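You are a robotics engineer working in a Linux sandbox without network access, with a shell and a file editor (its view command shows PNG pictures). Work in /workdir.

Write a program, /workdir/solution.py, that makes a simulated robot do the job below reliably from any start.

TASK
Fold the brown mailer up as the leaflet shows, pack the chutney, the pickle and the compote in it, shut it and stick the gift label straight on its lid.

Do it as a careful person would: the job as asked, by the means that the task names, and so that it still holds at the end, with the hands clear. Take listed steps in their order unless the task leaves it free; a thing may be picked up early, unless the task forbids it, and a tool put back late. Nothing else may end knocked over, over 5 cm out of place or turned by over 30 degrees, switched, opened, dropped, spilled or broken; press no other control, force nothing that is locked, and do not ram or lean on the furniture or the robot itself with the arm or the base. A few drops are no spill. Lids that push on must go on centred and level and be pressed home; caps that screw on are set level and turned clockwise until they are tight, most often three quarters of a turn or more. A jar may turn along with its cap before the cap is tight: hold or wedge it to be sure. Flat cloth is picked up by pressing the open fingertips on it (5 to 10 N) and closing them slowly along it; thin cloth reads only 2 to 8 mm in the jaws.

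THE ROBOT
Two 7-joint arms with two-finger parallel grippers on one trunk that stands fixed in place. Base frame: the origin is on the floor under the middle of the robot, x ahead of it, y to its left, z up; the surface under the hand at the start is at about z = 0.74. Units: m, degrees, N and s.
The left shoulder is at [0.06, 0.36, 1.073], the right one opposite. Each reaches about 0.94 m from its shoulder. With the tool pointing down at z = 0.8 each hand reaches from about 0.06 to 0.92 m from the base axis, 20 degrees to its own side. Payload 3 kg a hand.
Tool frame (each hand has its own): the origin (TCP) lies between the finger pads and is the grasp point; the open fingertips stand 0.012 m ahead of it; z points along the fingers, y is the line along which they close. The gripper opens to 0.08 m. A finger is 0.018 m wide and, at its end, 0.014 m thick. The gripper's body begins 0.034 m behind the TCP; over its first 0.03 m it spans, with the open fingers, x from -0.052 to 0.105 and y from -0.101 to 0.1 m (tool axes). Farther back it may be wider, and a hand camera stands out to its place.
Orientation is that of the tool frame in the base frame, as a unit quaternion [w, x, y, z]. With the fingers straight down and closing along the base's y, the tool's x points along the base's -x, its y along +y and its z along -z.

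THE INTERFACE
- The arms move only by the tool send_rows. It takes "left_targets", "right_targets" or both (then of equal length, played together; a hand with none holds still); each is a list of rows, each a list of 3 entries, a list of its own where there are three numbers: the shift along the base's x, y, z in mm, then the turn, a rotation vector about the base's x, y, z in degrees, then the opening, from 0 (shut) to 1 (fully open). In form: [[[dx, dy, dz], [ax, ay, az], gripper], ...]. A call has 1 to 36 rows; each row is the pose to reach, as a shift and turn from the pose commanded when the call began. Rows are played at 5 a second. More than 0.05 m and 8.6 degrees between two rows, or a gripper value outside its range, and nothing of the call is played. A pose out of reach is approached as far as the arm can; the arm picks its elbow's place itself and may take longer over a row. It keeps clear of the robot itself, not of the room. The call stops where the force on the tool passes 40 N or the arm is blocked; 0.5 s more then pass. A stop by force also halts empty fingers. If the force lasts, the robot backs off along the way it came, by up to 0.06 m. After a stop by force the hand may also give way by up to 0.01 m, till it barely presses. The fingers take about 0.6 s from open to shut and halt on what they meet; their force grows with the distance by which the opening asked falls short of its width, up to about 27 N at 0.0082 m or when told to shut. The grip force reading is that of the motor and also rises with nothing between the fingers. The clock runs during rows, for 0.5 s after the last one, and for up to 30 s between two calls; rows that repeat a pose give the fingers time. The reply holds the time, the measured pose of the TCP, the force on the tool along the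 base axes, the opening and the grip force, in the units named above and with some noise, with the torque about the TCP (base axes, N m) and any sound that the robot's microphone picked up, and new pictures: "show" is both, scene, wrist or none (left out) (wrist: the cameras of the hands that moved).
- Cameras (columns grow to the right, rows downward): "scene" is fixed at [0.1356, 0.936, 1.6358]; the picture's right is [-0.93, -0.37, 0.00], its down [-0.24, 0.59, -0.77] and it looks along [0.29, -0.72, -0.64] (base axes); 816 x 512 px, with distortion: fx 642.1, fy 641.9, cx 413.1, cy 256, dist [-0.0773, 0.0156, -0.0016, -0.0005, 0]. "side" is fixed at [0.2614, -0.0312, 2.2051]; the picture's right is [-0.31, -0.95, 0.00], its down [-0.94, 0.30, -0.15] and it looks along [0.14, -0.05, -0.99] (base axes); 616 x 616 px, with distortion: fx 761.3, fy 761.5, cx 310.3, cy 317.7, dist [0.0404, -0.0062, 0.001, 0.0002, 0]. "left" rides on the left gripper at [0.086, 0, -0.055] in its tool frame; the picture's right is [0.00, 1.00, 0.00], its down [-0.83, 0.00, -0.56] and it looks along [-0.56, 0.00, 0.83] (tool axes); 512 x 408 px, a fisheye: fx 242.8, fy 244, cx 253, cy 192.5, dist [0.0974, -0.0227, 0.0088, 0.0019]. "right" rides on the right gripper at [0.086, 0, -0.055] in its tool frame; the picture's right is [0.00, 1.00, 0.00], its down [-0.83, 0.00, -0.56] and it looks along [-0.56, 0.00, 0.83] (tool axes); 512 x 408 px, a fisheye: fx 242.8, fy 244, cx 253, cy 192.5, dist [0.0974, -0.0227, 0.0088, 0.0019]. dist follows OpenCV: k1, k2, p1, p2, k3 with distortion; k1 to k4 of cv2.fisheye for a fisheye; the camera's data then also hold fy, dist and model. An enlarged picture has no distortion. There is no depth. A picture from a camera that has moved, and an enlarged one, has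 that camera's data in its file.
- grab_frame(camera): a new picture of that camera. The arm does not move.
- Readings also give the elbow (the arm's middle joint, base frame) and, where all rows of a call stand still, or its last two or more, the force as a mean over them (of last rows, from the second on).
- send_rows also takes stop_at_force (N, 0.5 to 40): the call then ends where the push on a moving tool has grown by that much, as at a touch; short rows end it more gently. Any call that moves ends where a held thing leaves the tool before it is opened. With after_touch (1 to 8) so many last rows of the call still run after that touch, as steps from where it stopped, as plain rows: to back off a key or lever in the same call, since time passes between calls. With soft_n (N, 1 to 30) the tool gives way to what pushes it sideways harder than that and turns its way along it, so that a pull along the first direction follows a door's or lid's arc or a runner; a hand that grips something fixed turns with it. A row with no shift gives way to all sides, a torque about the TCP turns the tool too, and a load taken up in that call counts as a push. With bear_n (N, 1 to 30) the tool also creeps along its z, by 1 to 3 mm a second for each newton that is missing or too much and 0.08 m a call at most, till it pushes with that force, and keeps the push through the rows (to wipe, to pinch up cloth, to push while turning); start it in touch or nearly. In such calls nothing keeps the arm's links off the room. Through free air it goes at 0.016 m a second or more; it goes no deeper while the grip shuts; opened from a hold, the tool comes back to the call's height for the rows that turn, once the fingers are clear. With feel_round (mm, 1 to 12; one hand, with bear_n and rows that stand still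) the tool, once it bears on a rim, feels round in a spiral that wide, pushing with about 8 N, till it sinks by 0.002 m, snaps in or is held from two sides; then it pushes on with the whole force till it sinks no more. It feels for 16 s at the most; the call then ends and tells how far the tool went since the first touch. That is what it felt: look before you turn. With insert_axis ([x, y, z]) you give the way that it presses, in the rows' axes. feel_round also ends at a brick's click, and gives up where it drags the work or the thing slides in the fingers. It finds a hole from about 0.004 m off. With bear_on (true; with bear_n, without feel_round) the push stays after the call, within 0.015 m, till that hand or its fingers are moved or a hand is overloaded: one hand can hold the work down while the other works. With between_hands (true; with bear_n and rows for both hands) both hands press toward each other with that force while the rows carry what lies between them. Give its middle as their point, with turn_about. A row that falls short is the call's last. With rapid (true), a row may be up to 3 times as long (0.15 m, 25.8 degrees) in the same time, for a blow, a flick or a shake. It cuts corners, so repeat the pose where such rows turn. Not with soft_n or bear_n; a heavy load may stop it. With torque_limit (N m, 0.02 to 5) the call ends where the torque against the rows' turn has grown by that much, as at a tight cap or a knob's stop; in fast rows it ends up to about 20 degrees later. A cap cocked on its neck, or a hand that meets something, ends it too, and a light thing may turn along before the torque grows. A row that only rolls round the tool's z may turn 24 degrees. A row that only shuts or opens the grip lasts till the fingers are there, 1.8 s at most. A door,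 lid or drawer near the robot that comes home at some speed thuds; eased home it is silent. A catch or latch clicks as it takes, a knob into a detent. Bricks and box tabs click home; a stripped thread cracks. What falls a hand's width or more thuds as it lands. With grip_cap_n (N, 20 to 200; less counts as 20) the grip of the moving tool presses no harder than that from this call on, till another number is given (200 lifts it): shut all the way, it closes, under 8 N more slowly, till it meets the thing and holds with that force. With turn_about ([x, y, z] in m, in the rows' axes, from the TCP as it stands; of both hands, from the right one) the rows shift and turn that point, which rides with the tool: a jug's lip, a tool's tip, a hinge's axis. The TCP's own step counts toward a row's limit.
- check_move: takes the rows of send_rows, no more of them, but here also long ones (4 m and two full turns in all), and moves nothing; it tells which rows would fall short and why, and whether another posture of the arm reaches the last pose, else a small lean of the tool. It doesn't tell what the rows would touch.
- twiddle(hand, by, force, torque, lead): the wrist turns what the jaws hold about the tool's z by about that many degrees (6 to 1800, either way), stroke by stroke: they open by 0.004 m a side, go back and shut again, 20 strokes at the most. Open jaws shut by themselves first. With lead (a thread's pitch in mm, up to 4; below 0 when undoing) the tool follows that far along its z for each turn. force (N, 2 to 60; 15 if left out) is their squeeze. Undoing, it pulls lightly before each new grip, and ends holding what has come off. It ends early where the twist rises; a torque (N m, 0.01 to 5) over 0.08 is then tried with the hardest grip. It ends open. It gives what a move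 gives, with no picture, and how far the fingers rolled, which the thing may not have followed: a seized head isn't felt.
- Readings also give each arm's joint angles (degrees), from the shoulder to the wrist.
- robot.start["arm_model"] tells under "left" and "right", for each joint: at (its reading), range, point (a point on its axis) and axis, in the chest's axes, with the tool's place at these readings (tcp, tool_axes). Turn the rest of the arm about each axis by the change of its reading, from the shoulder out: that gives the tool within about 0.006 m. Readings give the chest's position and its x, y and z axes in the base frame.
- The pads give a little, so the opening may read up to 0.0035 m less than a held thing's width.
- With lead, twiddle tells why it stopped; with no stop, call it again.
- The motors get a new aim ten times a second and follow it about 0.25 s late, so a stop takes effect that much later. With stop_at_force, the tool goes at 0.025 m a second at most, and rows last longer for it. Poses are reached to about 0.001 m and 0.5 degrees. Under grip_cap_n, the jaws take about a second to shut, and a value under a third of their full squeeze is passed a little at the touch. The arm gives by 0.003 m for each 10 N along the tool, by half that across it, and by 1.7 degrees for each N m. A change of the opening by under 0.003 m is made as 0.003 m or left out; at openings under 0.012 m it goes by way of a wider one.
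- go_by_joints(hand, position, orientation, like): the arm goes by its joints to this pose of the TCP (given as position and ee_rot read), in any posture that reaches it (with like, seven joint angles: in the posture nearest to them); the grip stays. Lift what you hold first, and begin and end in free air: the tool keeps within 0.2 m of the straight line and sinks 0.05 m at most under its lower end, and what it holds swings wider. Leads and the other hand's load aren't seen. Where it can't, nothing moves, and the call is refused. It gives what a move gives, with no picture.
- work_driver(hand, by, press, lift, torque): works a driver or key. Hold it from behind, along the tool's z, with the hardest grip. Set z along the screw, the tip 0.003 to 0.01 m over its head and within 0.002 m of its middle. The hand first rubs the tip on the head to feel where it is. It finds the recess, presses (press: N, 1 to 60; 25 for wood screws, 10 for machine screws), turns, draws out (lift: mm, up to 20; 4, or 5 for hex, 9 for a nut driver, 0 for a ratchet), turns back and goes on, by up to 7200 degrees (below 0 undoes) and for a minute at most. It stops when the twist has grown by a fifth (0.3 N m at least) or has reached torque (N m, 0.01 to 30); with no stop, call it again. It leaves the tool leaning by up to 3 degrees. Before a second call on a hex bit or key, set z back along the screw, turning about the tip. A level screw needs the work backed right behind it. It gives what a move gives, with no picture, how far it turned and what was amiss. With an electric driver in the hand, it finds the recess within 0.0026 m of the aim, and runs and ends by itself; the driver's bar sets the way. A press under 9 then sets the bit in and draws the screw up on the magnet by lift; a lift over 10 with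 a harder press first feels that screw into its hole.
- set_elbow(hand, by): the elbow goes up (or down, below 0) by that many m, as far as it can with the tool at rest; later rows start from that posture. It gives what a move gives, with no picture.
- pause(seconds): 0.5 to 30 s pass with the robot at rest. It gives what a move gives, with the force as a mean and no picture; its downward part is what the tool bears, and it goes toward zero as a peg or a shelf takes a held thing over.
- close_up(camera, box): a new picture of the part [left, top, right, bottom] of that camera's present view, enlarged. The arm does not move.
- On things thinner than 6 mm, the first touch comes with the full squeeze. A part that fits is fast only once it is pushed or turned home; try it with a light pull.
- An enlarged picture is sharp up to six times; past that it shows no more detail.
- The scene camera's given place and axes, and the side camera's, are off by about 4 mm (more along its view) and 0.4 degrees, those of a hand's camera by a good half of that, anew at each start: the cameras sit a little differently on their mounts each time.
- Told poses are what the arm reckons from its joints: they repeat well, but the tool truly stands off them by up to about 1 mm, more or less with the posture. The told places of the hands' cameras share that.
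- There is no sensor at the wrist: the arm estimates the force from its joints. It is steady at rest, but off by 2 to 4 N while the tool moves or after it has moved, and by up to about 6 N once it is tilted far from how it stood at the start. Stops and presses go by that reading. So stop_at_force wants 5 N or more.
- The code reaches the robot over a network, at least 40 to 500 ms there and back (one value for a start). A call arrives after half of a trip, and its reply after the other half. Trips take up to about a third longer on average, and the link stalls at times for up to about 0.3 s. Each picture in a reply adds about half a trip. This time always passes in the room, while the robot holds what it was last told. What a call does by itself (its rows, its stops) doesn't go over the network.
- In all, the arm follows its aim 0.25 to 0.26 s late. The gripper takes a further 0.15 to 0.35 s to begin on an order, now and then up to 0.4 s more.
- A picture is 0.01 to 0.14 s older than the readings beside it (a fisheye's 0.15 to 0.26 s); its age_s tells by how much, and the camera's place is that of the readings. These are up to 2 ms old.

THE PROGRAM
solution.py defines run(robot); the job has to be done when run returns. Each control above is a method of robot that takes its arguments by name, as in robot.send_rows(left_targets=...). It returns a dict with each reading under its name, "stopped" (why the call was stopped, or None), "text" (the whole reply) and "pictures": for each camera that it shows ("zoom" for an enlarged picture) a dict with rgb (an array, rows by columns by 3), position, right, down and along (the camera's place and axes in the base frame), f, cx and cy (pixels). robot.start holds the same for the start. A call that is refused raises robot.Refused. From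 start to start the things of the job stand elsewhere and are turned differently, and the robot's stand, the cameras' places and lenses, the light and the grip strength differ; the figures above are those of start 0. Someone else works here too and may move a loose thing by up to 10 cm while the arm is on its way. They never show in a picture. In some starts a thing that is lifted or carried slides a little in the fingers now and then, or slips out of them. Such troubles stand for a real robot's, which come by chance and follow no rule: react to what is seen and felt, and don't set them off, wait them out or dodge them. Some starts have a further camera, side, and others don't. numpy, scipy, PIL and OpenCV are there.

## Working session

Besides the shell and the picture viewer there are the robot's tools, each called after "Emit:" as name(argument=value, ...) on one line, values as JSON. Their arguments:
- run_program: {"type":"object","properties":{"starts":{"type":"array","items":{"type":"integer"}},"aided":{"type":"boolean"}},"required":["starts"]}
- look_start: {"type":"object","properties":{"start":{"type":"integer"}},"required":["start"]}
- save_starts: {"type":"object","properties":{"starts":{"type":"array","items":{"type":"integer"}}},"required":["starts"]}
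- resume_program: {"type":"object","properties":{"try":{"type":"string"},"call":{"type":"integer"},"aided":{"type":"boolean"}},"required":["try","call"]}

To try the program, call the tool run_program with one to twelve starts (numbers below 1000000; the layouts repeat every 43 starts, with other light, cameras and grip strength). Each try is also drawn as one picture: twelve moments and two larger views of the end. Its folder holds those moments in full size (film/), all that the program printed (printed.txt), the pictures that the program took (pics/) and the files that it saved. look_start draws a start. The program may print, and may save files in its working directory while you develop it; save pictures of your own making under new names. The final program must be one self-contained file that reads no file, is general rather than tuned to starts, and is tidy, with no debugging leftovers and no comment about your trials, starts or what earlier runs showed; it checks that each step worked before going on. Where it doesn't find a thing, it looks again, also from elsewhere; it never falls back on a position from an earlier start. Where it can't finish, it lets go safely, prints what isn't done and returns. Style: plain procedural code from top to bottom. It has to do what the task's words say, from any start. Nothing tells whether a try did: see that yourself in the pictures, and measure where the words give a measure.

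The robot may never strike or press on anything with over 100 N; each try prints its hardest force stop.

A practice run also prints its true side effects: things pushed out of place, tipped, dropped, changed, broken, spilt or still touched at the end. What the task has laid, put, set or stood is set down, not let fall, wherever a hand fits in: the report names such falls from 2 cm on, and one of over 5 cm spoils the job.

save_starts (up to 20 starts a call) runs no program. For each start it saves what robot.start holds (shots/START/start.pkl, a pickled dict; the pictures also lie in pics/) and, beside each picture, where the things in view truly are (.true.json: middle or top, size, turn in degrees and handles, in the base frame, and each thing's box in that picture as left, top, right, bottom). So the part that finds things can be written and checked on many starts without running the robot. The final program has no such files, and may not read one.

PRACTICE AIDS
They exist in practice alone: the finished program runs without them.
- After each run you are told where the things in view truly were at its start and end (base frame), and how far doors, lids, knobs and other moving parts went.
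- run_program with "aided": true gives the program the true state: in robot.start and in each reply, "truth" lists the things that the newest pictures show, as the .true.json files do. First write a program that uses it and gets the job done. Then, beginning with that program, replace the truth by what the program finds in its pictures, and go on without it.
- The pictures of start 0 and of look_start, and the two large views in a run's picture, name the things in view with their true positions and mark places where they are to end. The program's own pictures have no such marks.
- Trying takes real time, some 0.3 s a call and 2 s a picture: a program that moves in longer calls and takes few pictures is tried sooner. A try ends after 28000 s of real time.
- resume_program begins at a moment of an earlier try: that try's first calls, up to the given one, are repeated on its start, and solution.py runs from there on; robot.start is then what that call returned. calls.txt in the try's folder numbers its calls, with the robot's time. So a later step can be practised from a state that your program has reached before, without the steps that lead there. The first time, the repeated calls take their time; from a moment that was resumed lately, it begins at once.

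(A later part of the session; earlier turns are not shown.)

```bash
cd /workdir; cat dev/lib.py; cat mk.sh
```

```text
import numpy as np, cv2, pickle, json
from scipy.spatial.transform import Rotation as Rot, Slerp
np.set_printoptions(precision=1, suppress=True, linewidth=200)
S = {}
DOWN = np.diag([-1.0, 1.0, -1.0])
def rv(v): return Rot.from_rotvec(np.radians(v)).as_matrix()
def rx(a): return rv([a,0,0])
def ry(a): return rv([0,a,0])
def rz(a): return rv([0,0,a])
def sind(a): return np.sin(np.radians(a))
def cosd(a): return np.cos(np.radians(a))
def V(*a): return np.array(a,float)
def measured(h):
    r=S['last']; q=r[h+'_ee_rot']
    return np.array(r[h+'_position'])*1000, Rot.from_quat([q[1],q[2],q[3],q[0]]).as_matrix()
def sync(h):
    p,R=measured(h); S[h]=(p,R,S[h][2])
def init(robot):
    S['robot']=robot; S['last']=robot.start; S['n']=0
    st=robot.start if 'arm_model' in robot.start else pickle.load(open('/workdir/shots/12/start.pkl','rb'))
    S['model']=st['arm_model']; S['chest']=(np.array(robot.start['chest position'])*1000,np.array(robot.start['chest axes']).T)
    for h in ('left','right'):
        p,R=measured(h); S[h]=(p,R,robot.start[h+'_opening']*1000)
    if robot.start['time_s']>0:
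        import glob
        best=(2.0,None)
        for f in sorted(glob.glob('/workdir/runs/*/state.jsonl')):
            for l in open(f):
                j=json.loads(l); e=sum(np.linalg.norm(measured(h)[0]-j['m'][h]) for h in ('left','right'))+abs(j['t']-robot.start['time_s'])*0.2
                if e<best[0]: best=(e,j)
        print('resume match',best[0])
        if best[1]:
            for h in ('left','right'): S[h]=(np.array(best[1][h][0]),np.array(best[1][h][1]),best[1][h][2])
            if best[1]['c']: setbox(best[1]['c'],best[1]['yaw'])
def savestate():
    with open('state.jsonl','a') as f: f.write(json.dumps({'t':S['last']['time_s'],'m':{h:measured(h)[0].tolist() for h in ('left','right')},'c':S['c'].tolist() if 'c' in S else None,'yaw':S.get('yaw'),**{h:[S[h][0].tolist(),S[h][1].tolist(),float(S[h][2])] for h in ('left','right')}})+'\n')
def call(name,**k):
    r=getattr(S['robot'],name)(**k)
    if 'left_position' in r:
        S['last']=r
        if name=='send_rows':
            with open('log.jsonl','a') as f: f.write(json.dumps({'k':k,'r':{a:b for a,b in r.items() if a not in('pictures','text','truth')},'truth':r.get('truth')},default=str)+'\n')
        for l in r['text'].split('\n'):
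            if 'sound' in l or 'heard' in l or 'click' in l or 'thud' in l: print('  SOUND',l)
    if 'truth' in r: S['truth']=r['truth']
    return r
def steps(a,b,v,w):
    return max(np.linalg.norm(b[0]-a[0])/(v*0.2), np.degrees(Rot.from_matrix(b[1]@a[1].T).magnitude())/(w*0.2),1e-3)
def blend(a,b,t):
    d=Rot.from_matrix(b[1]@a[1].T).as_rotvec()
    return a[0]+(b[0]-a[0])*t, Rot.from_rotvec(d*t).as_matrix()@a[1], a[2]+(b[2]-a[2])*t
def move(left=None,right=None,v=150,w=40,hold=0,free=False,**opt):
    """paths are lists of world poses (p mm, R, opening mm); equally long lists are played in step"""
    paths={h:(p if isinstance(p,list) else [p]) for h,p in (('left',left),('right',right)) if p is not None}
    n=max(len(p) for p in paths.values())
    paths={h:[S[h]]+p+[p[-1]]*(n-len(p)) for h,p in paths.items()}
    rows={h:[] for h in paths}
    for i in range(n):
        m=int(np.ceil(max(steps(p[i],p[i+1],v,w) for p in paths.values())))
        for h,p in paths.items(): rows[h]+=[blend(p[i],p[i+1],(j+1)/m) for j in range(m)]
    for h in rows: rows[h]+=[rows[h][-1]]*hold
    N=len(rows[h])
    for i in range(0,N,36):
        k={}
        for h in rows:
            p0,R0,_=S[h]
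            k[h+'_targets']=[[(p-p0).round(3).tolist(),np.degrees(Rot.from_matrix(R@R0.T).as_rotvec()).round(3).tolist(),float(np.clip(g/80,0,1))] for p,R,g in rows[h][i:i+36]]
        before={h:S[h] for h in rows}
        r=call('send_rows',**k,**opt)
        for h in rows: S[h]=rows[h][i:i+36][-1]
        bad=[l for l in r['text'].split('\n') if 'out of reach' in l]
        if bad:
            print('  SHORT',bad)
            for h in rows:
                if any(l.startswith(h) for l in bad): sync(h)
        if r['stopped']:
            if 'stop_at_force' not in opt: print('  STOP',r['stopped'][:90])
            sync('left'); sync('right'); savestate()
            return r
    for h in rows:
        e=measured(h)[0]-S[h][0]
        if np.linalg.norm(e)>16 and 'bear_n' not in opt: print('  off',h,e, [l for l in r['text'].split('\n') if ':' not in l or 'short' in l])
        if free or 'bear_n' in opt: sync(h)
    savestate()
    return r
def setbox(c,yaw): S['c']=V(c[0],c[1],740); S['yaw']=yaw; S['B']=rz(yaw)
def W(p,R=None,g=0,tip=(0,0,12)):
    """pose whose tool point `tip` is at box-frame point p"""
    R=S['B']@(DOWN if R is None else R)
    return S['c']+S['B']@np.array(p,float)-R@np.array(tip,float), R, g
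def where(h,tip=(0,0,12)):
    p,R=measured(h); return S['B'].T@(p+R@np.array(tip,float)-S['c'])
def force(h): return S['B'].T@np.array(S['last'][h+'_contact_force'])
def things():
    t=S['truth']; t=t['things'] if isinstance(t,dict) else t
    return {x['name']:x for x in t}
PIV={'':(0,0),' back wall':(66.5,0),' front wall':(-66.5,0),' left outer wall':(0,108.4),' right outer wall':(0,-108.4)}
FLAT={' lid':(135.4,0),' tuck flap':(265.2,0),' left wall top':(0,177.4),' right wall top':(0,-177.4),' left inner wall':(0,184.2),' right inner wall':(0,-184.2),' left back ear':(101.7,105),' right back ear':(101.7,-105),' left front ear':(-101.7,105),' right front ear':(-101.7,-105),' left lid wing':(198.7,97),' right lid wing':(198.7,-97)}
def boxfit():
    t=things(); A=[];Bw=[]
    for n,p in {**PIV,**FLAT}.items():
        x=t.get('brown mailer'+n)
        if x is None: continue
        q=x.get('pivot',x['centre'])
        if n in FLAT and q[2]>0.7425: continue
        A.append(p); Bw.append(np.array(q[:2])*1000)
    A=np.array(A,float); Bw=np.array(Bw); m=t.get('brown mailer')
    a=A-A.mean(0); b=Bw-Bw.mean(0); sn=(a[:,0]*b[:,1]-a[:,1]*b[:,0]).sum(); cs=(a*b).sum()
    if m: sn+=3000*sind(m['yaw']+90); cs+=3000*cosd(m['yaw']+90)
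    yaw=np.degrees(np.arctan2(sn,cs))
    return Bw.mean(0)-rz(yaw)[:2,:2]@A.mean(0),yaw
def boxtruth(): setbox(*boxfit())
def short(n): return {'back wall':'BACK','front wall':'FRONT','lid':'LID','tuck flap':'TUCK'}.get(n[13:]) or ''.join(w[0] for w in n.split()[2:])
def report(tag,cams=('side','scene'),save=True):
    d={}
    for c in cams:
        r=call('grab_frame',camera=c); d.update(things())
        if save: cv2.imwrite(f"v{S['n']:02d}_{tag}_{c}.png",r['pictures'][c]['rgb'][:,:,::-1])
    S['n']+=1; S['seen']=d
    m=d.get('brown mailer',{})
    if m: m=((S['B'].T@(np.array(m['centre'])*1000-S['c'])).round(0).tolist(),round(m['yaw']+90-S['yaw']),m['tilt'])
    print(tag,'t=%.0f'%S['last']['time_s'],m,' '.join(f"{short(n)}={t['now']:.0f}" for n,t in sorted(d.items()) if 'now' in t and abs(t['now'])>0.5),'| L',where('left'),force('left'),'R',where('right'),force('right'))
def zoom(tag,cam,p,half=150):
    """enlarged picture round a box-frame point"""
    c=S.setdefault('cams',{}).get(cam)
    if c is None or cam in ('left','right'): c=S['cams'][cam]=call('grab_frame',camera=cam)['pictures'][cam]
    d=(S['c']+S['B']@np.array(p,float))/1000-c['position']; z=d@c['along']
    u=c['cx']+c['f']*(d@c['right'])/z; v=c['cy']+c['f']*(d@c['down'])/z; s=half/1000*c['f']/z; H,Wd=c['rgb'].shape[:2]
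    r=call('close_up',camera=cam,box=[int(max(0,u-s)),int(max(0,v-s)),int(min(Wd,u+s)),int(min(H,v+s))])
    cv2.imwrite(f"z{S['n']:02d}_{tag}_{cam}.png",r['pictures']['zoom']['rgb'][:,:,::-1]); S['n']+=1
def press(h,n):
    r=move(**{h:S[h]},hold=8,bear_n=n,bear_on=True); return r
def walls():
    t=things(); o={}
    for key,names,sx in (('B',('left back ear','right back ear'),1),('F',('left front ear','right front ear'),-1),('L',('left lid wing','right lid wing'),1)):
        for n in names:
            x=t.get('brown mailer '+n)
            if x:
                a=S['B'].T@np.array(x['axis'])*(1 if n[0]=='l' else -1)*sx; o[key]=np.degrees(np.arctan2(a[2],a[0]*sx))
    return o
def ang():
    t=things(); m=t.get('brown mailer',{}); c,yaw=boxfit(); d=S['B'].T@(V(*c,740)-S['c'])
    return f"[{d[0]:.1f} {d[1]:.1f} {yaw-S['yaw']:.1f} t{m.get('tilt')}] "+''.join(f'{k}{v:.0f} ' for k,v in walls().items())+' '.join(f"{short(n)}={t['now']:.0f}" for n,t in sorted(t.items()) if 'now' in t and abs(t['now'])>1.5 and not ('ear' in n and abs(t['now']-90.5)<2))
def flapframe(h,u,R0):
    """h hinge point (box frame), u outward unit vector, R0 upright hand"""
    u=np.array(u,float); ax=np.cross(u,[0,0,1]); sg=np.sign(R0[:,1]@u)
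    def pose(s,z,rho=0,g=80):
        return W(V(h[0],h[1],0)+u*s+V(0,0,z),rv(ax*rho)@R0,g,(0,sg*g/2,12))
    return pose
def arc(pose,a,r,rho=0,g=80):
    return pose(r*cosd(a)+1.5*sind(a),1.5+r*sind(a)-1.5*cosd(a),rho,g)
def clearview():
    move(left=(V(400,420,1100),DOWN,80),right=(V(400,-450,1100),DOWN,80)); call('grab_frame',camera='side')
def pic(tag,c):
    r=call('grab_frame',camera=c); cv2.imwrite(f"v{S['n']:02d}_{tag}_{c}.png",r['pictures'][c]['rgb'][:,:,::-1]); S['n']+=1
def hold(hand,x,y,lean=12,z=-3):
    sg=1 if hand=='left' else -1; R=rx(-sg*lean)@rz(-90*sg)@DOWN
    move(**{hand:W((x,y,100),R,80)}); move(**{hand:W((x,y,10),R,80)}); move(**{hand:W((x,y,z),R,80)},v=25)
def up(hand,dz=90):
    p,R,g=S[hand]; move(**{hand:(p+V(0,0,dz),R,g)})
def E(a): return V(cosd(a),sind(a))
def Nn(a): return V(sind(a),-cosd(a))
def chain(th,sm,d): return V(0,1.5)+69*E(th)+7*E(th+sm/2)+d*E(th+sm)+1.5*Nn(th+sm)
def liftpath(pose,L,cut=4,s0=0,top=54,t=-3.5):
    r=L-cut
    return [pose(s0+r*cosd(a),0.2+r*sind(a),t) for a in np.arange(6,top+1,6)]
def toedge(hand,pose,L,cut=4,t=-3.5):
    move(**{hand:[pose(L+8,110,t),pose(L+8,6,t)]}); f0=force(hand); move(**{hand:[pose(L+6,0.2,t),pose(L-cut,0.2,t)]},v=25)
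    print('  edge',force(hand)-f0)
def stage1(hand,pose,L,top=66):
    toedge(hand,pose,L); move(**{hand:liftpath(pose,L,4,0,top)}); print('  lift',force(hand),ang())
    move(**{hand:[pose(L*cosd(top)+6,L*sind(top)+6,-3.5),pose(L+6,L*sind(top),-10),pose(L+8,12,-20)]}); print('  rest',ang())
def stage2(pose,L,top,rend=48,lend=0):
    path=[]
    for a in np.arange(20,66,7.5):    # edge rides on the pad
        ln=20; e=V(0,1.5)+L*E(a)+1.5*Nn(a); h=np.interp(a,[20,65],[17,12])
        path.append(pose(*(e-h*E(90-ln)),-ln))
    for a in list(np.arange(75,top,10))+[top]:
        path.append(arc(pose,a,np.interp(a,[70,110],[L-12,rend]),np.interp(a,[70,130],[-20,lend])))
    return path
from scipy.optimize import least_squares
def armfk(h,q):
    m=S['model'][h]; R=np.eye(3); t=np.zeros(3); pts=[]
    for a,p,d in zip(m['axis'],m['point'],np.array(q)-m['at']):
        p=np.array(p)*1000; pts.append(R@p+t); T=rv(np.array(a)*d); t=t+R@(p-T@p); R=R@T
    C=S['chest'][1]
    return S['chest'][0]+C@(R@(np.array(m['tcp'])*1000)+t), C@R@np.array(m['tool_axes']).T, S['chest'][0]+np.array(pts)@C.T
def swivel(h,pts):
    u=pts[5]-pts[1]; u/=np.linalg.norm(u); e=pts[3]-pts[1]; side=np.cross([0,0,1],u); side/=np.linalg.norm(side)
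    return np.degrees(np.arctan2(e@side,e@np.cross(u,side)))*(1 if h=='left' else -1)
def ik(h,pose,sw,q0=None):
    lo,hi=np.array(S['model'][h]['range']).T
    def res(q):
        p,R,pts=armfk(h,q)
        return np.r_[p-pose[0],np.degrees(Rot.from_matrix(R@pose[1].T).as_rotvec())*3,(swivel(h,pts)-sw)*0.2]
    sg=1 if h=='left' else -1; best=None
    for j7 in ((-135,-45,45) if q0 is None else (0,)):
        r=least_squares(res,V(0,25,-10*sg,130,0,25,j7) if q0 is None else q0,bounds=(lo+3,hi-3),max_nfev=60)
        if best is None or r.cost<best.cost-1e-3: best=r
    return best.x,np.sqrt(2*best.cost)
def posture(h,sw=30,pose=None):
    pose=pose or S[h]; q,e=ik(h,pose,sw); x,y,z,w=Rot.from_matrix(pose[1]).as_quat()
    r=call('go_by_joints',hand=h,position=(pose[0]/1000).tolist(),orientation=[w,x,y,z],like=q.tolist())
    S[h]=(pose[0],pose[1],S[h][2]); savestate(); print('posture',h,q.round(),round(e,1),joints(h))
def joints(h):
    q=np.array(S['last'][h+'_joint angles']); return f"q{q.round().astype(int)} sw{swivel(h,armfk(h,q)[2]):.0f}"
#!/bin/bash
cd /workdir; cat dev/lib.py dev/fold.py dev/$1.py > solution.py; python3 -m py_compile solution.py
```

```bash
cd /workdir; cat dev/fold.py
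```

```text
SG={'left':1,'right':-1}
def go(hand,pose,z=140,**k):
    """up, across, down to pose; z is the TCP's height over the table"""
    p,R,g=S[hand]; q=pose[0]; h=max(740+z,q[2])
    path=[(V(p[0],p[1],max(h,p[2])),R,g),(V(q[0],q[1],h),pose[1],pose[2]),pose]
    return move(**{hand:path},v=220,**k)
def bear(hand,n,f0):
    for _ in range(3):
        e=n-(force(hand)[2]-f0)
        if abs(e)<3: break
        p,R,g=S[hand]; move(**{hand:(p-V(0,0,np.clip(e/3,-6,6)),R,g)},v=30)
def holdat(hand,x,y,lean=12,R=None,z=-3,g=80):
    sg=SG[hand]; R=rx(-sg*lean)@(rz(-90*sg)@DOWN if R is None else R)
    go(hand,W((x,y,12),R,g)); f0=force(hand)[2]; move(**{hand:W((x,y,z),R,g)},v=30); bear(hand,28,f0); boxtruth()
def focus(x0,x1,y0,y1,cam='side'):
    if 'cam'+cam not in S: S['cam'+cam]=call('grab_frame',camera=cam)['pictures'][cam]
    c=S['cam'+cam]; P=np.array([(S['c']+S['B']@V(x,y,0))/1000-c['position'] for x in (x0,x1) for y in (y0,y1)])
    z=P@c['along']; u=c['cx']+c['f']*(P@c['right'])/z; v=c['cy']+c['f']*(P@c['down'])/z
    call('close_up',camera=cam,box=[int(u.min()),int(v.min()),int(u.max()),int(v.max())]); print(' '.join(short(n) for n in things()))
def s1(hand,pose,L,top=66,cut=4,t=-3.5):
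    go(hand,pose(L+8,7,t)); f0=force(hand); move(**{hand:[pose(L+6,0.2,t),pose(L-cut,0.2,t)]},v=25); f=force(hand)-f0
    move(**{hand:liftpath(pose,L,cut,0,top)}); a=ang()
    move(**{hand:[pose(L*cosd(top)+6,L*sind(top)+6,-3.5),pose(L+6,L*sind(top),-10)]}); print('s1',hand,f,a,'->',ang()); boxtruth()
def s2(hand,pose,L,top,rend=50,lend=-12,gend=30):
    path=[]
    for a in np.arange(20,66,7.5):
        e=V(0,1.5)+L*E(a)+1.5*Nn(a); h=np.interp(a,[20,65],[17,12]); path.append(pose(*(e-h*E(70)),-20))
    def over(a): return arc(pose,a,np.interp(a,[70,110],[L-12,rend]),np.interp(a,[70,130],[-20,lend]),np.interp(a,[90,130],[80,gend]))
    path+=[over(a) for a in list(np.arange(75,top,10))+[top]]
    go(hand,pose(L+10,9,-20)); move(**{hand:path},hold=1); a=ang(); f=force(hand)
    move(**{hand:[over(a) for a in np.arange(top-10,70,-12)]+[pose(40,60,-20)]}); print('s2',hand,f,a,'->',ang()); boxtruth()
def look(tag):
    pic(tag,'scene'); pic(tag,'side')
def ch(th,sm,d): return V(108.5,1.5)+69*E(th)+7*E(th+0.13*sm)+d*E(th+sm)+1.5*Nn(th+sm)
def fingerA(sg,y,z,g,lean=0,outer=False):
    return W((0,sg*y,z),rx(-sg*lean)@DOWN,g,(0,-sg*(g/2+(14 if outer else 0)),12))
def carry(h,top=88):
    sg=SG[h]
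    def pin(th,lean,g):
        q=V(108.5,1.5)+69*E(th)+7*E(th+0.13*(90+lean-th))+44*E(90+lean)
        return W((0,sg*q[0],q[1]),rx(sg*lean)@DOWN,g)
    go(h,pin(0,-4,50)); move(**{h:pin(0,-4,0)},hold=4); print('pinch',force(h),S['last'][h+'_opening'],ang())
    move(**{h:[pin(t,np.interp(t,[0,40,90],[-4,10,10]),0) for t in np.linspace(0,top,8)[1:]]}); print('carry',force(h),ang())
    move(**{h:[pin(t,10,0) for t in (75,60,45)]}); move(**{h:pin(45,10,50)},hold=2); up(h,40); print('carry rest',ang()); boxtruth()
def claw(sg,th,dirn,d,extra=0,h=10):
    """finger A's inner corner on the inner wall, finger B's pad on the ridge"""
    a=ch(th,dirn-th,d); r=V(108.5,1.5)+73*E(th)+1.5*Nn(th); u=r-a; L=np.linalg.norm(u)
    lean=max(0,-np.degrees(np.arctan2(u[1],u[0]))+np.degrees(np.arcsin(h/L)))
    return fingerA(sg,*a,u@E(-lean)+extra,lean)

def stroke(h,sx,w0,w1,lean,keep=False):
    """pinch the ear of the back (sx=1) or front wall and turn it rigidly from w0 to w1"""
    sg=SG[h]
    def at(w,g,out=0):
        q=V(66.5,1.5)+50*E(w)+42*E(w+90); t=lean-(w-w0); q=q+out*E(90-t)
        return W((sx*q[0],sg*105,q[1]),ry(sx*t)@DOWN,g,(0,0,0))
    go(h,at(w0,40,35)); move(**{h:at(w0,40)}); move(**{h:at(w0,0)},hold=4); print('pinch',force(h),S['last'][h+'_opening'],ang())
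    move(**{h:[at(w,0) for w in np.linspace(w0,w1,9)[1:]]}); print('stroke',force(h),ang())
    if keep: return
    w=0.565*w1-4
    move(**{h:[at(x,0) for x in np.linspace(w1,w,5)[1:]]}); move(**{h:at(w,40)},hold=2); move(**{h:at(w,40,45)}); print('rest',ang()); boxtruth()
def flaps(h):
    sg=SG[h]
    for x in (92,-92):
        ear=flapframe((x,sg*105),(0,sg,0),DOWN)
        s1(h,ear,62); s2(h,ear,62,178)
    s1(h,flapframe((0,sg*184.5),(0,sg,0),DOWN),66)
def part1():
    clearview(); boxtruth()
    holdat('right',0,-215); flaps('left'); up('left'); up('right')
    holdat('left',0,160,18); flaps('right')
    stroke('right',-1,0,86,35); up('right'); up('left')
    holdat('right',0,-160,18)
    stroke('left',1,0,52,50); stroke('left',1,20,72,52); stroke('left',1,32,89,56,True)
def barpose(w,hh,lean,yaw,g=40,y=-66):
    e=V(66.5,1.5)+69*E(w)+1.5*Nn(w)
    return W((-e[0]-9*sind(yaw),y,e[1]),rz(-yaw)@ry(lean)@rz(90)@DOWN,g,(0,g/2,12-hh))
def hover(pose,z=170): return (V(pose[0][0],pose[0][1],740+z),pose[1],pose[2])
def turnabout(h,point,axis,deg,n=4):
    p,R,g=S[h]; c=S['c']+S['B']@np.array(point,float); a=S['B']@np.array(axis,float)
    return move(**{h:[(c+rv(a*t)@(p-c),rv(a*t)@R,g) for t in np.linspace(0,deg,n+1)[1:]]})
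def now(n): return things()['brown mailer '+n]['now']
def prong(h,x,z,g=55,lean=78,yaw=0,depth=9,roll=0):
    """fingers lie across the ears; (x,z) is the front finger's lower inner edge in the ears' plane"""
    sg=SG[h]; R=ry(roll)@rx(-sg*lean)@rz(90*sg)@DOWN@rx(sg*yaw)
    return W((x,sg*105,z),R,g,(-9.5,sg*g/2,12-depth))
def earpt(w,s=0):
    a=64-13.5*s/28; o=37.5+24.5*s/28
    return V(-66.5-a*cosd(w)+o*sind(w),1.5+a*sind(w)+o*cosd(w))
def dragpt(w):
    p=earpt(w,9); c=earpt(w)
    return p if w<61 else V(c[0]+9,c[1])
def prongs(h='right'):
    up(h,110); w0=walls()['F']; x,z=dragpt(w0); p=prong(h,x,z+25); p1=(p[0]+S['B']@V(0,70*SG[h],40),p[1],p[2])
    posture(h,10,p1); move(**{h:[p1,p]}); f0=force(h); boxtruth(); w0=walls()['F']; x,z=dragpt(w0)
    move(**{h:prong(h,x,z-5.5)},v=40); print('press',force(h)-f0,ang())
    move(**{h:[prong(h,*(dragpt(w)+V(0,-5.5))) for w in np.linspace(w0,90,9)[1:]]},v=60); print('drag',force(h)-f0,ang())
    x,z=dragpt(90); move(**{h:prong(h,x+5,z-6.5,g=47)},hold=3); print('close',force(h)-f0,ang())
def tab(h):
    o,t,i=(now(h+' '+n) for n in ('outer wall','wall top','inner wall')); p=V(108.5,1.5)+69*E(o)+7*E(o+t)+70*E(o+t+i)
    return f"tab y{p[0]:.2f} z{p[1]:.2f} ({o},{t},{i})"
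def latch(h):
    sg=SG[h]; o='left' if h=='right' else 'right'
    def rep(t): print(t,force(h),where(h),S['last'][h+'_opening'],S['last'][h+'_grasp_force'],ang()[:32],tab(h),force(o))
    def at(y,z,g): return W((0,sg*y,z),DOWN,g)
    move(**{h:[at(100,34,20),at(103,34,14),at(104,34,0)]},v=40,hold=3); rep('sq')
    y=sg*(where(h)[1]+force(h)[1]/4)+S['last'][h+'_opening']*500+11
    move(**{h:at(y-16,34,60)},hold=2); f0=force(h)[2]
    move(**{h:[at(y,33,60),at(y,24,56)]},v=25); rep('palm')
    move(**{h:[at(y,23,g) for g in (50,45,40,36,32)]})
    for g in (28,24,20,16):
        move(**{h:at(y,22,g)},hold=2); rep('shut')
        if S['last'][h+'_grasp_force']>6: break
    r=move(**{h:at(y-1,17,g)},v=20); rep('press')
    if not r['stopped']: r=move(**{h:at(y-2,8,g)},v=60,hold=1); rep('home')
    p,R,_=S[h]; move(**{h:(p+V(0,0,5),R,44)},hold=2); up(h,80); print('latched',ang())
    return 'click' in r['text']
def roll(h):
    sg=SG[h]
    s2(h,flapframe((0,sg*184.5),(0,sg,0),DOWN),66,150,lend=-25,gend=80)
    carry(h)
    go(h,fingerA(sg,195,100,66,40))
    move(**{h:[fingerA(sg,*ch(44,d-44,50),66,40) for d in (100,115,130,146)]+[claw(sg,48,148,48)]*2}); print('claw',force(h),ang())
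    move(**{h:[claw(sg,t,d,48) for t,d in ((65,158),(80,170),(88,185))]}); print(force(h),ang())
    move(**{h:[claw(sg,90,dirn,d) for dirn,d in ((205,46),(225,46),(243,50))]},v=60); print(force(h),ang())
    return latch(h)
def ridgehold(h,lean=12):
    sg=SG[h]; R=rx(-sg*lean)@DOWN; tip=(0,-sg*30,-35)
    go(h,W((0,sg*107,82),R,80,tip),z=150); f0=force(h)[2]; move(**{h:[W((0,sg*114,74),R,80,tip),W((0,sg*114,64),R,80,tip)]},v=25); bear(h,22,f0); print('hold',force(h),where(h,tip),ang()); boxtruth()
def jar(n,x,y):
    c=np.array(S['jars'][n]['centre'])*1000; R=S['B']@DOWN
    b=S['B'].T@(c-S['c']); via=[W((-30,290,120),DOWN,80),W((b[0],max(290,b[1]),120),DOWN,80)]
    move(left=via+[W((b[0],b[1],120),DOWN,80),(V(c[0],c[1],740+42),R,80)],v=220); f0=force('left'); move(left=(S['left'][0],R,0),hold=3); print(n,S['last']['left_opening'],S['last']['left_grasp_force'])
    up('left',90); call('pause',seconds=1); print(force('left')-f0)
    move(left=[(p,R,0) for p,R,g in via[::-1]]+[W((x,y,120),DOWN,0),W((x,y,40),DOWN,0)]); f0=force('left')
    r=move(left=[W((x,y,32),DOWN,0)],v=30); print(where('left'),force('left')-f0)
    move(left=(*S['left'][:2],60),hold=3); move(left=W((x,y,62),DOWN,60))
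def jarsat():
    call('grab_frame',camera='side'); t=things()
    print({n:((S['B'].T@(np.array(t[n]['centre'])*1000-S['c'])).round(0).tolist(),t[n].get('tilt')) for n in ('chutney','pickle','compote') if n in t},ang())
def pack():
    jar('chutney',4,0)
    move(left=[W((-42,0,62),DOWN,24),W((-42,0,30),DOWN,24)]); move(left=[W((0,0,30),DOWN,24)],v=60); print(force('left')); move(left=[W((-10,0,32),DOWN,24),W((-10,0,120),DOWN,80)])
    jar('pickle',-24,30)
    move(left=[W((-24,-18,62),DOWN,0),W((-24,-18,30),DOWN,0)],v=100); move(left=[W((-24,17,30),DOWN,0)],v=60); print(force('left')); move(left=[W((-24,8,32),DOWN,0),W((-24,8,120),DOWN,80)])
    jar('compote',-24,-33); up('left',60)
def lid():
    t=things(); g=lambda n: t.get('brown mailer '+n,{}).get('now')
    return f"lid {g('lid')} tuck {g('tuck flap')} wings {g('left lid wing')} {g('right lid wing')} box {ang().split(']')[0]}"
def sidepose(h,x,y,z,g,outer=False):
    """hand level, from its own side; (x,y) is the front finger's tip corner"""
    sg=SG[h]; return W((x,sg*y,z),rx(-sg*90)@rz(90*sg)@DOWN,g,(0,sg*(g/2+(14 if outer else 0)),12))
def toppose(h,x,z,g,lean=0,outer=False,y=0):
    sg=SG[h]; return W((x,sg*y,z),ry(lean)@rz(-90)@DOWN,g,(0,-(g/2+(14 if outer else 0)),12))
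def clawat(h,lam,tau,rho,lean,extra=0):
    """front finger on the tuck, back finger on the lid; lean is taken with the lid upright"""
    a=V(-rho*sind(tau)+1.5*cosd(tau),130+rho*cosd(tau)+1.5*sind(tau)); g=(1.5-a[0])/cosd(lean)
    q=V(66.5+a[0]*cosd(lam)-a[1]*sind(lam),70.5+a[0]*sind(lam)+a[1]*cosd(lam))
    return toppose(h,*q,g,lean-lam)
def wing(h):
    def at(a,r,g,outer): return sidepose(h,66.5-r*sind(a)+1.5*cosd(a),97+r*cosd(a)+1.5*sind(a),155,g,outer)
    posture(h,10,sidepose(h,95,260,230,S[h][2],True))
    move(**{h:[sidepose(h,95,200,155,60,True),sidepose(h,95,142,155,60,True)]}); print(joints(h))
    move(**{h:[at(a,47,60,True) for a in range(0,91,15)]},v=80); print('half',force(h),lid())
    move(**{h:[at(a,r,g,False) for a,r,g in ((100,35,60),(115,37,55),(130,38,48),(145,38,38),(160,38,26),(170,38,14))]+[sidepose(h,66.5,59,155,0)]},v=80,hold=3); print('flat',force(h),S['last'][h+'_opening'],lid())
def unwing(h):
    move(**{h:[sidepose(h,66.5-g/2,59,155,g) for g in (30,60)]},hold=1); move(**{h:[sidepose(h,36,200,155,60),sidepose(h,36,260,230,60)]}); print('wing rest',lid())
def tuckin(h,lean=50,top=118):
    def at(a,r,g,outer): return toppose(h,66.5-r*sind(a)+1.5*cosd(a),200.5+r*cosd(a)+1.5*sind(a),g,lean,outer)
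    move(**{h:[toppose(h,110,310,70,lean,True),toppose(h,90,245,70,lean,True)]}); print(joints(h))
    move(**{h:[at(a,45,70,True) for a in (0,15,30,45)]+[at(a,38,70,False) for a in (55,70,85,100,top)]},v=80); print('tuck',force(h),lid())
    g=(38*sind(top)+1.5-1.5*cosd(top))/cosd(lean); move(**{h:at(top,38,g,False)},hold=2); print('claw',g,force(h),lid())
def zoomw(tag,cam,p,half):
    zoom(tag,cam,S['B'].T@(np.array(p,float)-S['c']),half)
def labelframe():
    l=things()['gift label']; return np.array(l['centre'])*1000, rz(l['yaw']+90)
def lab():
    l=things().get('gift label'); return l and {k:v for k,v in l.items() if k not in('name','box')}
def labelbox():
    l=things().get('gift label')
    return l and f"{S['B'].T@(np.array(l['centre'])*1000-S['c'])} yaw {l['yaw']+90-S['yaw']:.1f} tilt {l['tilt']} z {np.array(l['foot_top_z'])*1000-740}"
def laypose(x,y,h,g,p=32):
    return W((x,y,69.5+h),ry(p-90)@rz(-90)@DOWN,g,(0,-g/2,12))
```

```bash
cd /workdir; for e in 18 23 24 26 27 29 30; do echo "=== e$e"; cat dev/e$e.py; done; cat tools/truth.py tools/cam.py; cat /tmp/map.py; ls runs | tail -30; ls shots/12 shots/12/pics
```

```text
=== e18
def run(robot):
    init(robot); call('grab_frame',camera='side'); boxtruth(); print(ang())
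    turnabout('left',(66.5,0,1.5),(0,-1,0),91-walls()['B']); print(force('left'),ang()); boxtruth()
    prongs()
    p,R,g=S['left']; move(left=(p,R,40),hold=3); up('left',70); print('up',force('right'),ang(),joints('left')); boxtruth()
    h='left'; sg=1
    s2(h,flapframe((0,sg*184.5),(0,sg,0),DOWN),66,160,lend=-16,gend=10); print(force('right'))
    carry(h); print(force('right'))
    zoom('b','right',(0,100,60),150)
    go(h,fingerA(sg,195,100,66,40))
    move(**{h:[fingerA(sg,*ch(44,d-44,50),66,40) for d in (100,115,130,146)]}); print('A',force(h),ang())
    move(**{h:claw(sg,48,148,48)},hold=2); print('claw',force(h),ang())
    for t,d in ((65,158),(80,170),(88,185)):
        move(**{h:claw(sg,t,d,48)}); print(t,force(h),ang())
    zoom('b','right',(0,100,60),150)
    for dirn,d in ((205,46),(225,46),(243,50)):
        r=move(**{h:claw(sg,90,dirn,d)},v=60); print(dirn,force(h),ang())
        if r['stopped']: return
    zoom('b','right',(0,100,60),150)
    for g,z in ((20,33),(13,33),(0,33),(0,30),(0,27),(0,24)):
        r=move(**{h:W((0,sg*(110.5-max(g,10)/2),z),DOWN,g)},v=60,hold=2); print(g,z,force(h),S['last'][h+'_opening'],ang())
        if r['stopped']: break
    zoom('b','right',(0,100,60),150)
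    p,R,_=S[h]; move(**{h:(p,R,40)},hold=3); print('open',ang()); up(h); print('end',ang())
    zoom('a','scene',(0,100,30),130); zoom('b','right',(0,100,60),150)
=== e23
def run(robot):
    init(robot); call('grab_frame',camera='side'); boxtruth(); print(ang(),force('right'))
    if not roll('left'): return
    p,R,g=S['right']; move(right=(p+V(0,0,15),R,60)); move(right=(p+S['B']@V(0,-70,70),R,60)); print('free',ang())
    posture('right',30,W((0,-230,170),DOWN,80)); call('grab_frame',camera='side'); boxtruth()
    ridgehold('left'); call('grab_frame',camera='side'); print(ang())
    if not roll('right'): return
    up('left'); clearview(); print(ang()); zoom('a','scene',(0,0,80),200)
=== e24
def run(robot):
    init(robot); up('left'); clearview(); boxtruth(); t=dict(things()); call('grab_frame',camera='scene'); t.update(things())
    print(ang()); zoom('a','scene',(0,0,80),200); zoom('a','side',(0,0,80),200)
    S['jars']=t
    pack()
    clearview(); jarsat(); zoom('a','side',(0,0,80),200)
=== e26
def run(robot):
    init(robot); call('grab_frame',camera='side'); boxtruth(); zoom('a','side',(66,0,170),140); print(lid())
    go('left',toppose('left',66.5-35,235,70),z=310); move(left=toppose('left',66.5,235,0),hold=3); f0=force('left'); move(left=toppose('left',66.5,231,0),v=20); print('hold',force('left')-f0,lid())
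    wing('right'); f0=force('right'); move(right=sidepose('right',66.5,59,151,0),v=20); print(force('right')-f0)
    pic('a','side')
    move(left=toppose('left',66.5-25,235,50),hold=2); up('left',80); move(left=toppose('left',66.5-25,315,50,y=260)); zoom('a','side',(66,0,170),140)
    wing('left'); unwing('left')
    posture('left',30,toppose('left',110,310,60,50,True,y=200)); tuckin('left'); unwing('right'); zoom('a','side',(0,0,100),140)
    for i in range(6):
        turnabout('left',(66.5,0,70.5),(0,-1,0),11,2); print(force('left'),lid(),joints('left'))
    zoom('a','right',(0,0,100),140); pic('b','scene')
=== e27
def run(robot):
    init(robot); call('grab_frame',camera='side'); boxtruth(); zoom('a','side',(66,0,170),140); print(lid())
    posture('left',30,toppose('left',110,310,60,50,True,y=200)); tuckin('left'); unwing('right'); zoom('a','right',(0,0,100),140)
    move(left=[clawat('left',a,118,38,50) for a in np.linspace(0,55,8)]); print(force('left'),lid(),joints('left'))
    for a in (60,65,70):
        move(left=clawat('left',a,118,38,50),v=60); print(force('left'),lid(),joints('left'))
    zoom('a','right',(0,0,100),140)
    b=where('left',(0,S['left'][2]/2,12)); s=np.hypot(b[0]-66.5,b[2]-70.5); print('s',s)
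    def back(a,s,lean,g): return W((66.5-s*sind(a)+1.5*cosd(a),0,70.5+s*cosd(a)+1.5*sind(a)),ry(lean)@rz(-90)@DOWN,g,(0,g/2,12))
    for a,ds,lean,g in ((72,3,-18,70),(76,8,-12,80),(82,12,-6,80),(87,16,0,80),(90,16,0,80),(92,16,0,80),(94,16,0,80)):
        r=move(left=back(a,s+ds,lean,g),v=60,hold=1); print(a,force('left'),lid())
        if r['stopped']: break
    zoom('a','right',(0,0,100),140)
    up('left',60); print(lid()); call('pause',seconds=10); print(lid()); zoom('a','right',(0,0,100),140)
=== e29
def run(robot):
    init(robot); move(left=(V(400,420,1100),DOWN,80)); posture('right',30,(V(400,-200,1050),DOWN,80)); call('grab_frame',camera='side'); boxtruth(); c,L=labelframe(); print(lab())
    def at(x,z,g,p=32):
        R=L@ry(p-90)@rz(-90)@DOWN; return c+L@V(x,0,z)-R@V(0,0,12),R,g
    posture('right',10,at(-100,90,80)); move(right=[at(-85,10,30),at(-70,0,30),at(-43,0,30)],v=100); print(force('right'),joints('right'),lab())
    zoomw('a','scene',c,120)
    move(right=at(-43,0,0),hold=5); print(S['last']['right_opening'],force('right'),lab()); zoomw('b','scene',c,120)
    for x,z in ((-42,15),(-38,35),(-30,60),(-30,100),(-30,140)):
        move(right=at(x,z,0),v=60); print(x,z,force('right'),lab())
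        if z in(35,100,140): zoomw('c','scene',c+V(0,0,z/2),140)
    pic('d','right')
=== e30
def run(robot):
    init(robot); call('grab_frame',camera='side'); boxtruth(); y=0
    move(right=[laypose(-16,y,140,0),laypose(-16,y,85,0)]); print(joints('right')); call('grab_frame',camera='right'); print(labelbox())
    for x,h in ((-15.6,70),(-16.5,64),(-27,50),(-33.5,35),(-38,22),(-40,15)):
        move(right=laypose(x,y,h,0),v=50); print(x,h,force('right'),labelbox())
    pic('a','right'); zoom('a','side',(0,0,70),130)
    move(right=laypose(-40,y,15,14),hold=4); print('open',force('right'),labelbox()); pic('b','right')
    for x in (-46,-54,-62,-75,-100):
        move(right=laypose(x,y,15,14),v=30); print(x,force('right'),labelbox())
    pic('c','right'); move(right=laypose(-110,y,100,14)); posture('right',30,(V(400,-400,1050),DOWN,14)); zoom('c','side',(0,0,70),130); print(labelbox(),lid())
import json,glob,pickle
def truth(s):
    d={}
    for f in glob.glob(f'/workdir/shots/{s}/pics/*.true.json'):
        for t in json.load(open(f))['things']: d.setdefault(t['name'],t)
    return d
def start(s): return pickle.load(open(f'/workdir/shots/{s}/start.pkl','rb'))
import numpy as np, cv2
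def project(cam, pts):
    pts=np.asarray(pts,float); d=pts-np.asarray(cam['position'])
    x=d@np.asarray(cam['right']); y=d@np.asarray(cam['down']); z=d@np.asarray(cam['along'])
    k=cam.get('dist'); fy=cam.get('fy',cam['f'])
    if cam.get('model')=='fisheye':
        r=np.hypot(x,y); t=np.arctan2(r,z); t2=t*t
        s=t*(1+t2*(k[0]+t2*(k[1]+t2*(k[2]+t2*k[3]))))/np.maximum(r,1e-9)
        u,v=x*s,y*s
    else:
        u,v=x/z,y/z
        if k is not None:
            r2=u*u+v*v; g=1+r2*(k[0]+r2*(k[1]+r2*k[4]))
            u,v=u*g+2*k[2]*u*v+k[3]*(r2+2*u*u), v*g+k[2]*(r2+2*v*v)+2*k[3]*u*v
    return np.stack([cam['cx']+cam['f']*u, cam['cy']+fy*v],-1)
def ortho(cam, c, yaw, xr, yr, z, res):
    xs=np.arange(xr[1],xr[0],-res); ys=np.arange(yr[1],yr[0],-res)
    X,Y=np.meshgrid(xs,ys,indexing='ij'); a=np.radians(yaw)
    P=np.stack([c[0]+X*np.cos(a)-Y*np.sin(a), c[1]+X*np.sin(a)+Y*np.cos(a), np.full_like(X,z)],-1)
    uv=project(cam,P).astype(np.float32)
    return cv2.remap(cam['rgb'],uv[...,0],uv[...,1],cv2.INTER_CUBIC)
import sys; sys.path.insert(0,'/workdir/tools')
from truth import *; from cam import *
import numpy as np, cv2
out=[]
xs=np.arange(1.15,0.15,-0.005); ys=np.arange(0.8,-0.7,-0.005)
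X,Y=np.meshgrid(xs,ys,indexing='ij'); P=np.stack([X,Y,np.full_like(X,.74)],-1)
for s in range(43):
    st=start(s); t=truth(s); tab=np.zeros(X.shape,bool); card=tab.copy()
    for h,cam in st['pictures'].items():
        im=cv2.GaussianBlur(cam['rgb'].astype(np.float32),(0,0),1)+4; c1=np.log(im[...,0]/im[...,2])
        lo=np.percentile(c1,10); uv=project(cam,P).astype(np.float32)
        m=cv2.remap(c1,uv[...,0],uv[...,1],cv2.INTER_LINEAR,borderValue=lo+0.3); front=(P-cam['position'])@cam['along']>0.02
        tab|=(m<lo+0.14)&front
    o=np.zeros(X.shape+(3,),np.uint8); o[tab]=(120,80,40)
    px=lambda x,y:(int((0.8-y)/0.005),int((1.15-x)/0.005))
    for x in (0.35,0.5,0.8): cv2.line(o,px(x,.8),px(x,-.7),(90,90,90),1)
    for y in (0,0.2): cv2.line(o,px(1.15,y),px(.15,y),(90,90,90),1)
    for n in ('chutney','pickle','compote'):
        if n in t: cv2.circle(o,px(*t[n]['centre'][:2]),5,(0,255,255),-1)
    l=t['gift label']; a=np.radians(l['yaw']+90); R=np.array([[np.cos(a),-np.sin(a)],[np.sin(a),np.cos(a)]])
    cv2.fillPoly(o,[np.array([px(*(l['centre'][:2]+R@p)) for p in ((.085,.06),(.085,-.06),(-.033,-.06),(-.033,.06))])],(255,255,255))
    out.append(cv2.putText(o,str(s),(5,20),0,0.7,(0,255,255),2))
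out+=[out[0]*0]*(48-43)
cv2.imwrite('/workdir/view/m.png',np.vstack([np.hstack(out[i:i+6]) for i in range(0,48,6)]))
039_start12
040_start12
041_start12
042_start12
043_start12
044_start12
045_start12
046_start12
047_start12
048_start12
049_start12
050_start12
051_start12
052_start12
053_start12
054_start12
055_start12
056_start12
057_start12
058_start12
059_start12
060_start12
061_start12
062_start12
063_start12
064_start12
065_start12
066_start12
067_start12
068_start12
shots/12:
pics
start.pkl

shots/12/pics:
000_left.json
000_left.png
000_left.true.json
000_right.json
000_right.png
000_right.true.json
000_scene.json
000_scene.png
000_scene.true.json
000_side.json
000_side.png
000_side.true.json
```

```bash
cd /workdir; sed -i 's/borderValue=lo+0.3/borderValue=float(lo+0.3)/' /tmp/map.py; python3 /tmp/map.py; python3 - <<'E'
import cv2
im=cv2.imread('/workdir/view/m.png'); print(im.shape)
E
cat shots/12/pics/000_side.true.json | head -c 5000
```

```text
(1600, 1800, 3)
{"time_s": 0.0, "things": [{"name": "brown mailer", "centre": [0.461, -0.05, 0.741], "size": [0.216, 0.133, 0.003], "yaw": -81.0, "tilt": 0, "foot_top_z": [0.74, 0.743], "box": [204, 320, 302, 382]}, {"name": "chutney", "centre": [0.749, 0.117, 0.762], "size": [0.052, 0.052, 0.045], "yaw": -11.0, "tilt": 0, "foot_top_z": [0.74, 0.785], "box": [186, 196, 213, 225]}, {"name": "brown mailer inside", "top": [0.465, -0.05, 0.743], "size": [0.172, 0.106], "yaw": -81.0}, {"name": "pickle", "centre": [0.563, 0.342, 0.762], "size": [0.052, 0.052, 0.045], "yaw": -173.0, "tilt": 0, "foot_top_z": [0.74, 0.785]}, {"name": "compote", "centre": [0.644, 0.242, 0.762], "size": [0.052, 0.052, 0.045], "yaw": -111.0, "tilt": 0, "foot_top_z": [0.74, 0.785], "box": [120, 234, 150, 261]}, {"name": "gift label", "centre": [0.583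, -0.459, 0.815], "size": [0.076, 0.114, 0.0], "yaw": -76.0, "tilt": 0, "foot_top_z": [0.814, 0.816], "box": [432, 295, 474, 352]}, {"name": "brown mailer left inner wall", "centre": [0.426, 0.165, 0.742], "handles": [[0.422, 0.191, 0.742]], "moves": "turns", "axis": [0.99, 0.16, 0.0], "pivot": [0.431, 0.131, 0.742], "now": 0.0, "shut_open": [90.0, 0.0], "box": [136, 322, 170, 380]}, {"name": "brown mailer left back ear", "centre": [0.538, 0.099, 0.742], "handles": [[0.53, 0.123, 0.742]], "moves": "turns", "axis": [0.99, 0.16, 0.0], "pivot": [0.545, 0.07, 0.742], "now": 0.0, "shut_open": [90.0, 0.0], "box": [178, 291, 206, 319]}, {"name": "brown mailer left wall top", "centre": [0.432, 0.128, 0.742], "moves": "turns", "axis": [0.99, 0.16, 0.0], "pivot": [0.433, 0.125, 0.742], "now": 0.0, "shut_open": [90.0, 0.0], "box": [169, 322, 173, 380]}, {"name": "brown mailer left outer wall", "centre": [0.438, 0.091, 0.742], "moves": "turns", "axis": [0.99, 0.16, 0.0], "pivot": [0.444, 0.057, 0.741], "now": 0.0, "shut_open": [90.0, 0.0], "box": [171, 320, 204, 382]}, {"name": "brown mailer right wall top", "centre": [0.491, -0.229, 0.742], "moves": "turns", "axis": [-0.99, -0.16, 0.0], "pivot": [0.49, -0.225, 0.742], "now": 0.0, "shut_open": [90.0, 0.0]}, {"name": "brown mailer right outer wall", "centre": [0.485, -0.191, 0.742], "moves": "turns", "axis": [-0.99, -0.16, 0.0], "pivot": [0.479, -0.157, 0.741], "now": 0.0, "shut_open": [90.0, 0.0], "box": [302, 320, 332, 382]}, {"name": "brown mailer right inner wall", "centre": [0.497, -0.265, 0.742], "handles": [[0.501, -0.291, 0.742]], "moves": "turns", "axis": [-0.99, -0.16, 0.0], "pivot": [0.491, -0.232, 0.742], "now": 0.0, "shut_open": [90.0, 0.0]}, {"name": "brown mailer left lid wing", "centre": [0.64, 0.104, 0.742], "handles":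 [[0.65, 0.132, 0.742]], "moves": "turns", "axis": [0.99, 0.16, 0.0], "pivot": [0.642, 0.078, 0.741], "now": 0.0, "shut_open": [90.0, 0.0], "box": [184, 236, 211, 289]}, {"name": "brown mailer right front ear", "centre": [0.385, -0.2, 0.741], "handles": [[0.393, -0.223, 0.742]], "moves": "turns", "axis": [-0.99, -0.16, 0.0], "pivot": [0.378, -0.17, 0.741], "now": 0.0, "shut_open": [90.0, 0.0], "box": [300, 383, 328, 394]}, {"name": "brown mailer right back ear", "centre": [0.582, -0.167, 0.742], "handles": [[0.582, -0.192, 0.742]], "moves": "turns", "axis": [-0.99, -0.16, 0.0], "pivot": [0.579, -0.137, 0.742], "now": 0.0, "shut_open": [90.0, 0.0], "box": [300, 291, 328, 319]}]}
```

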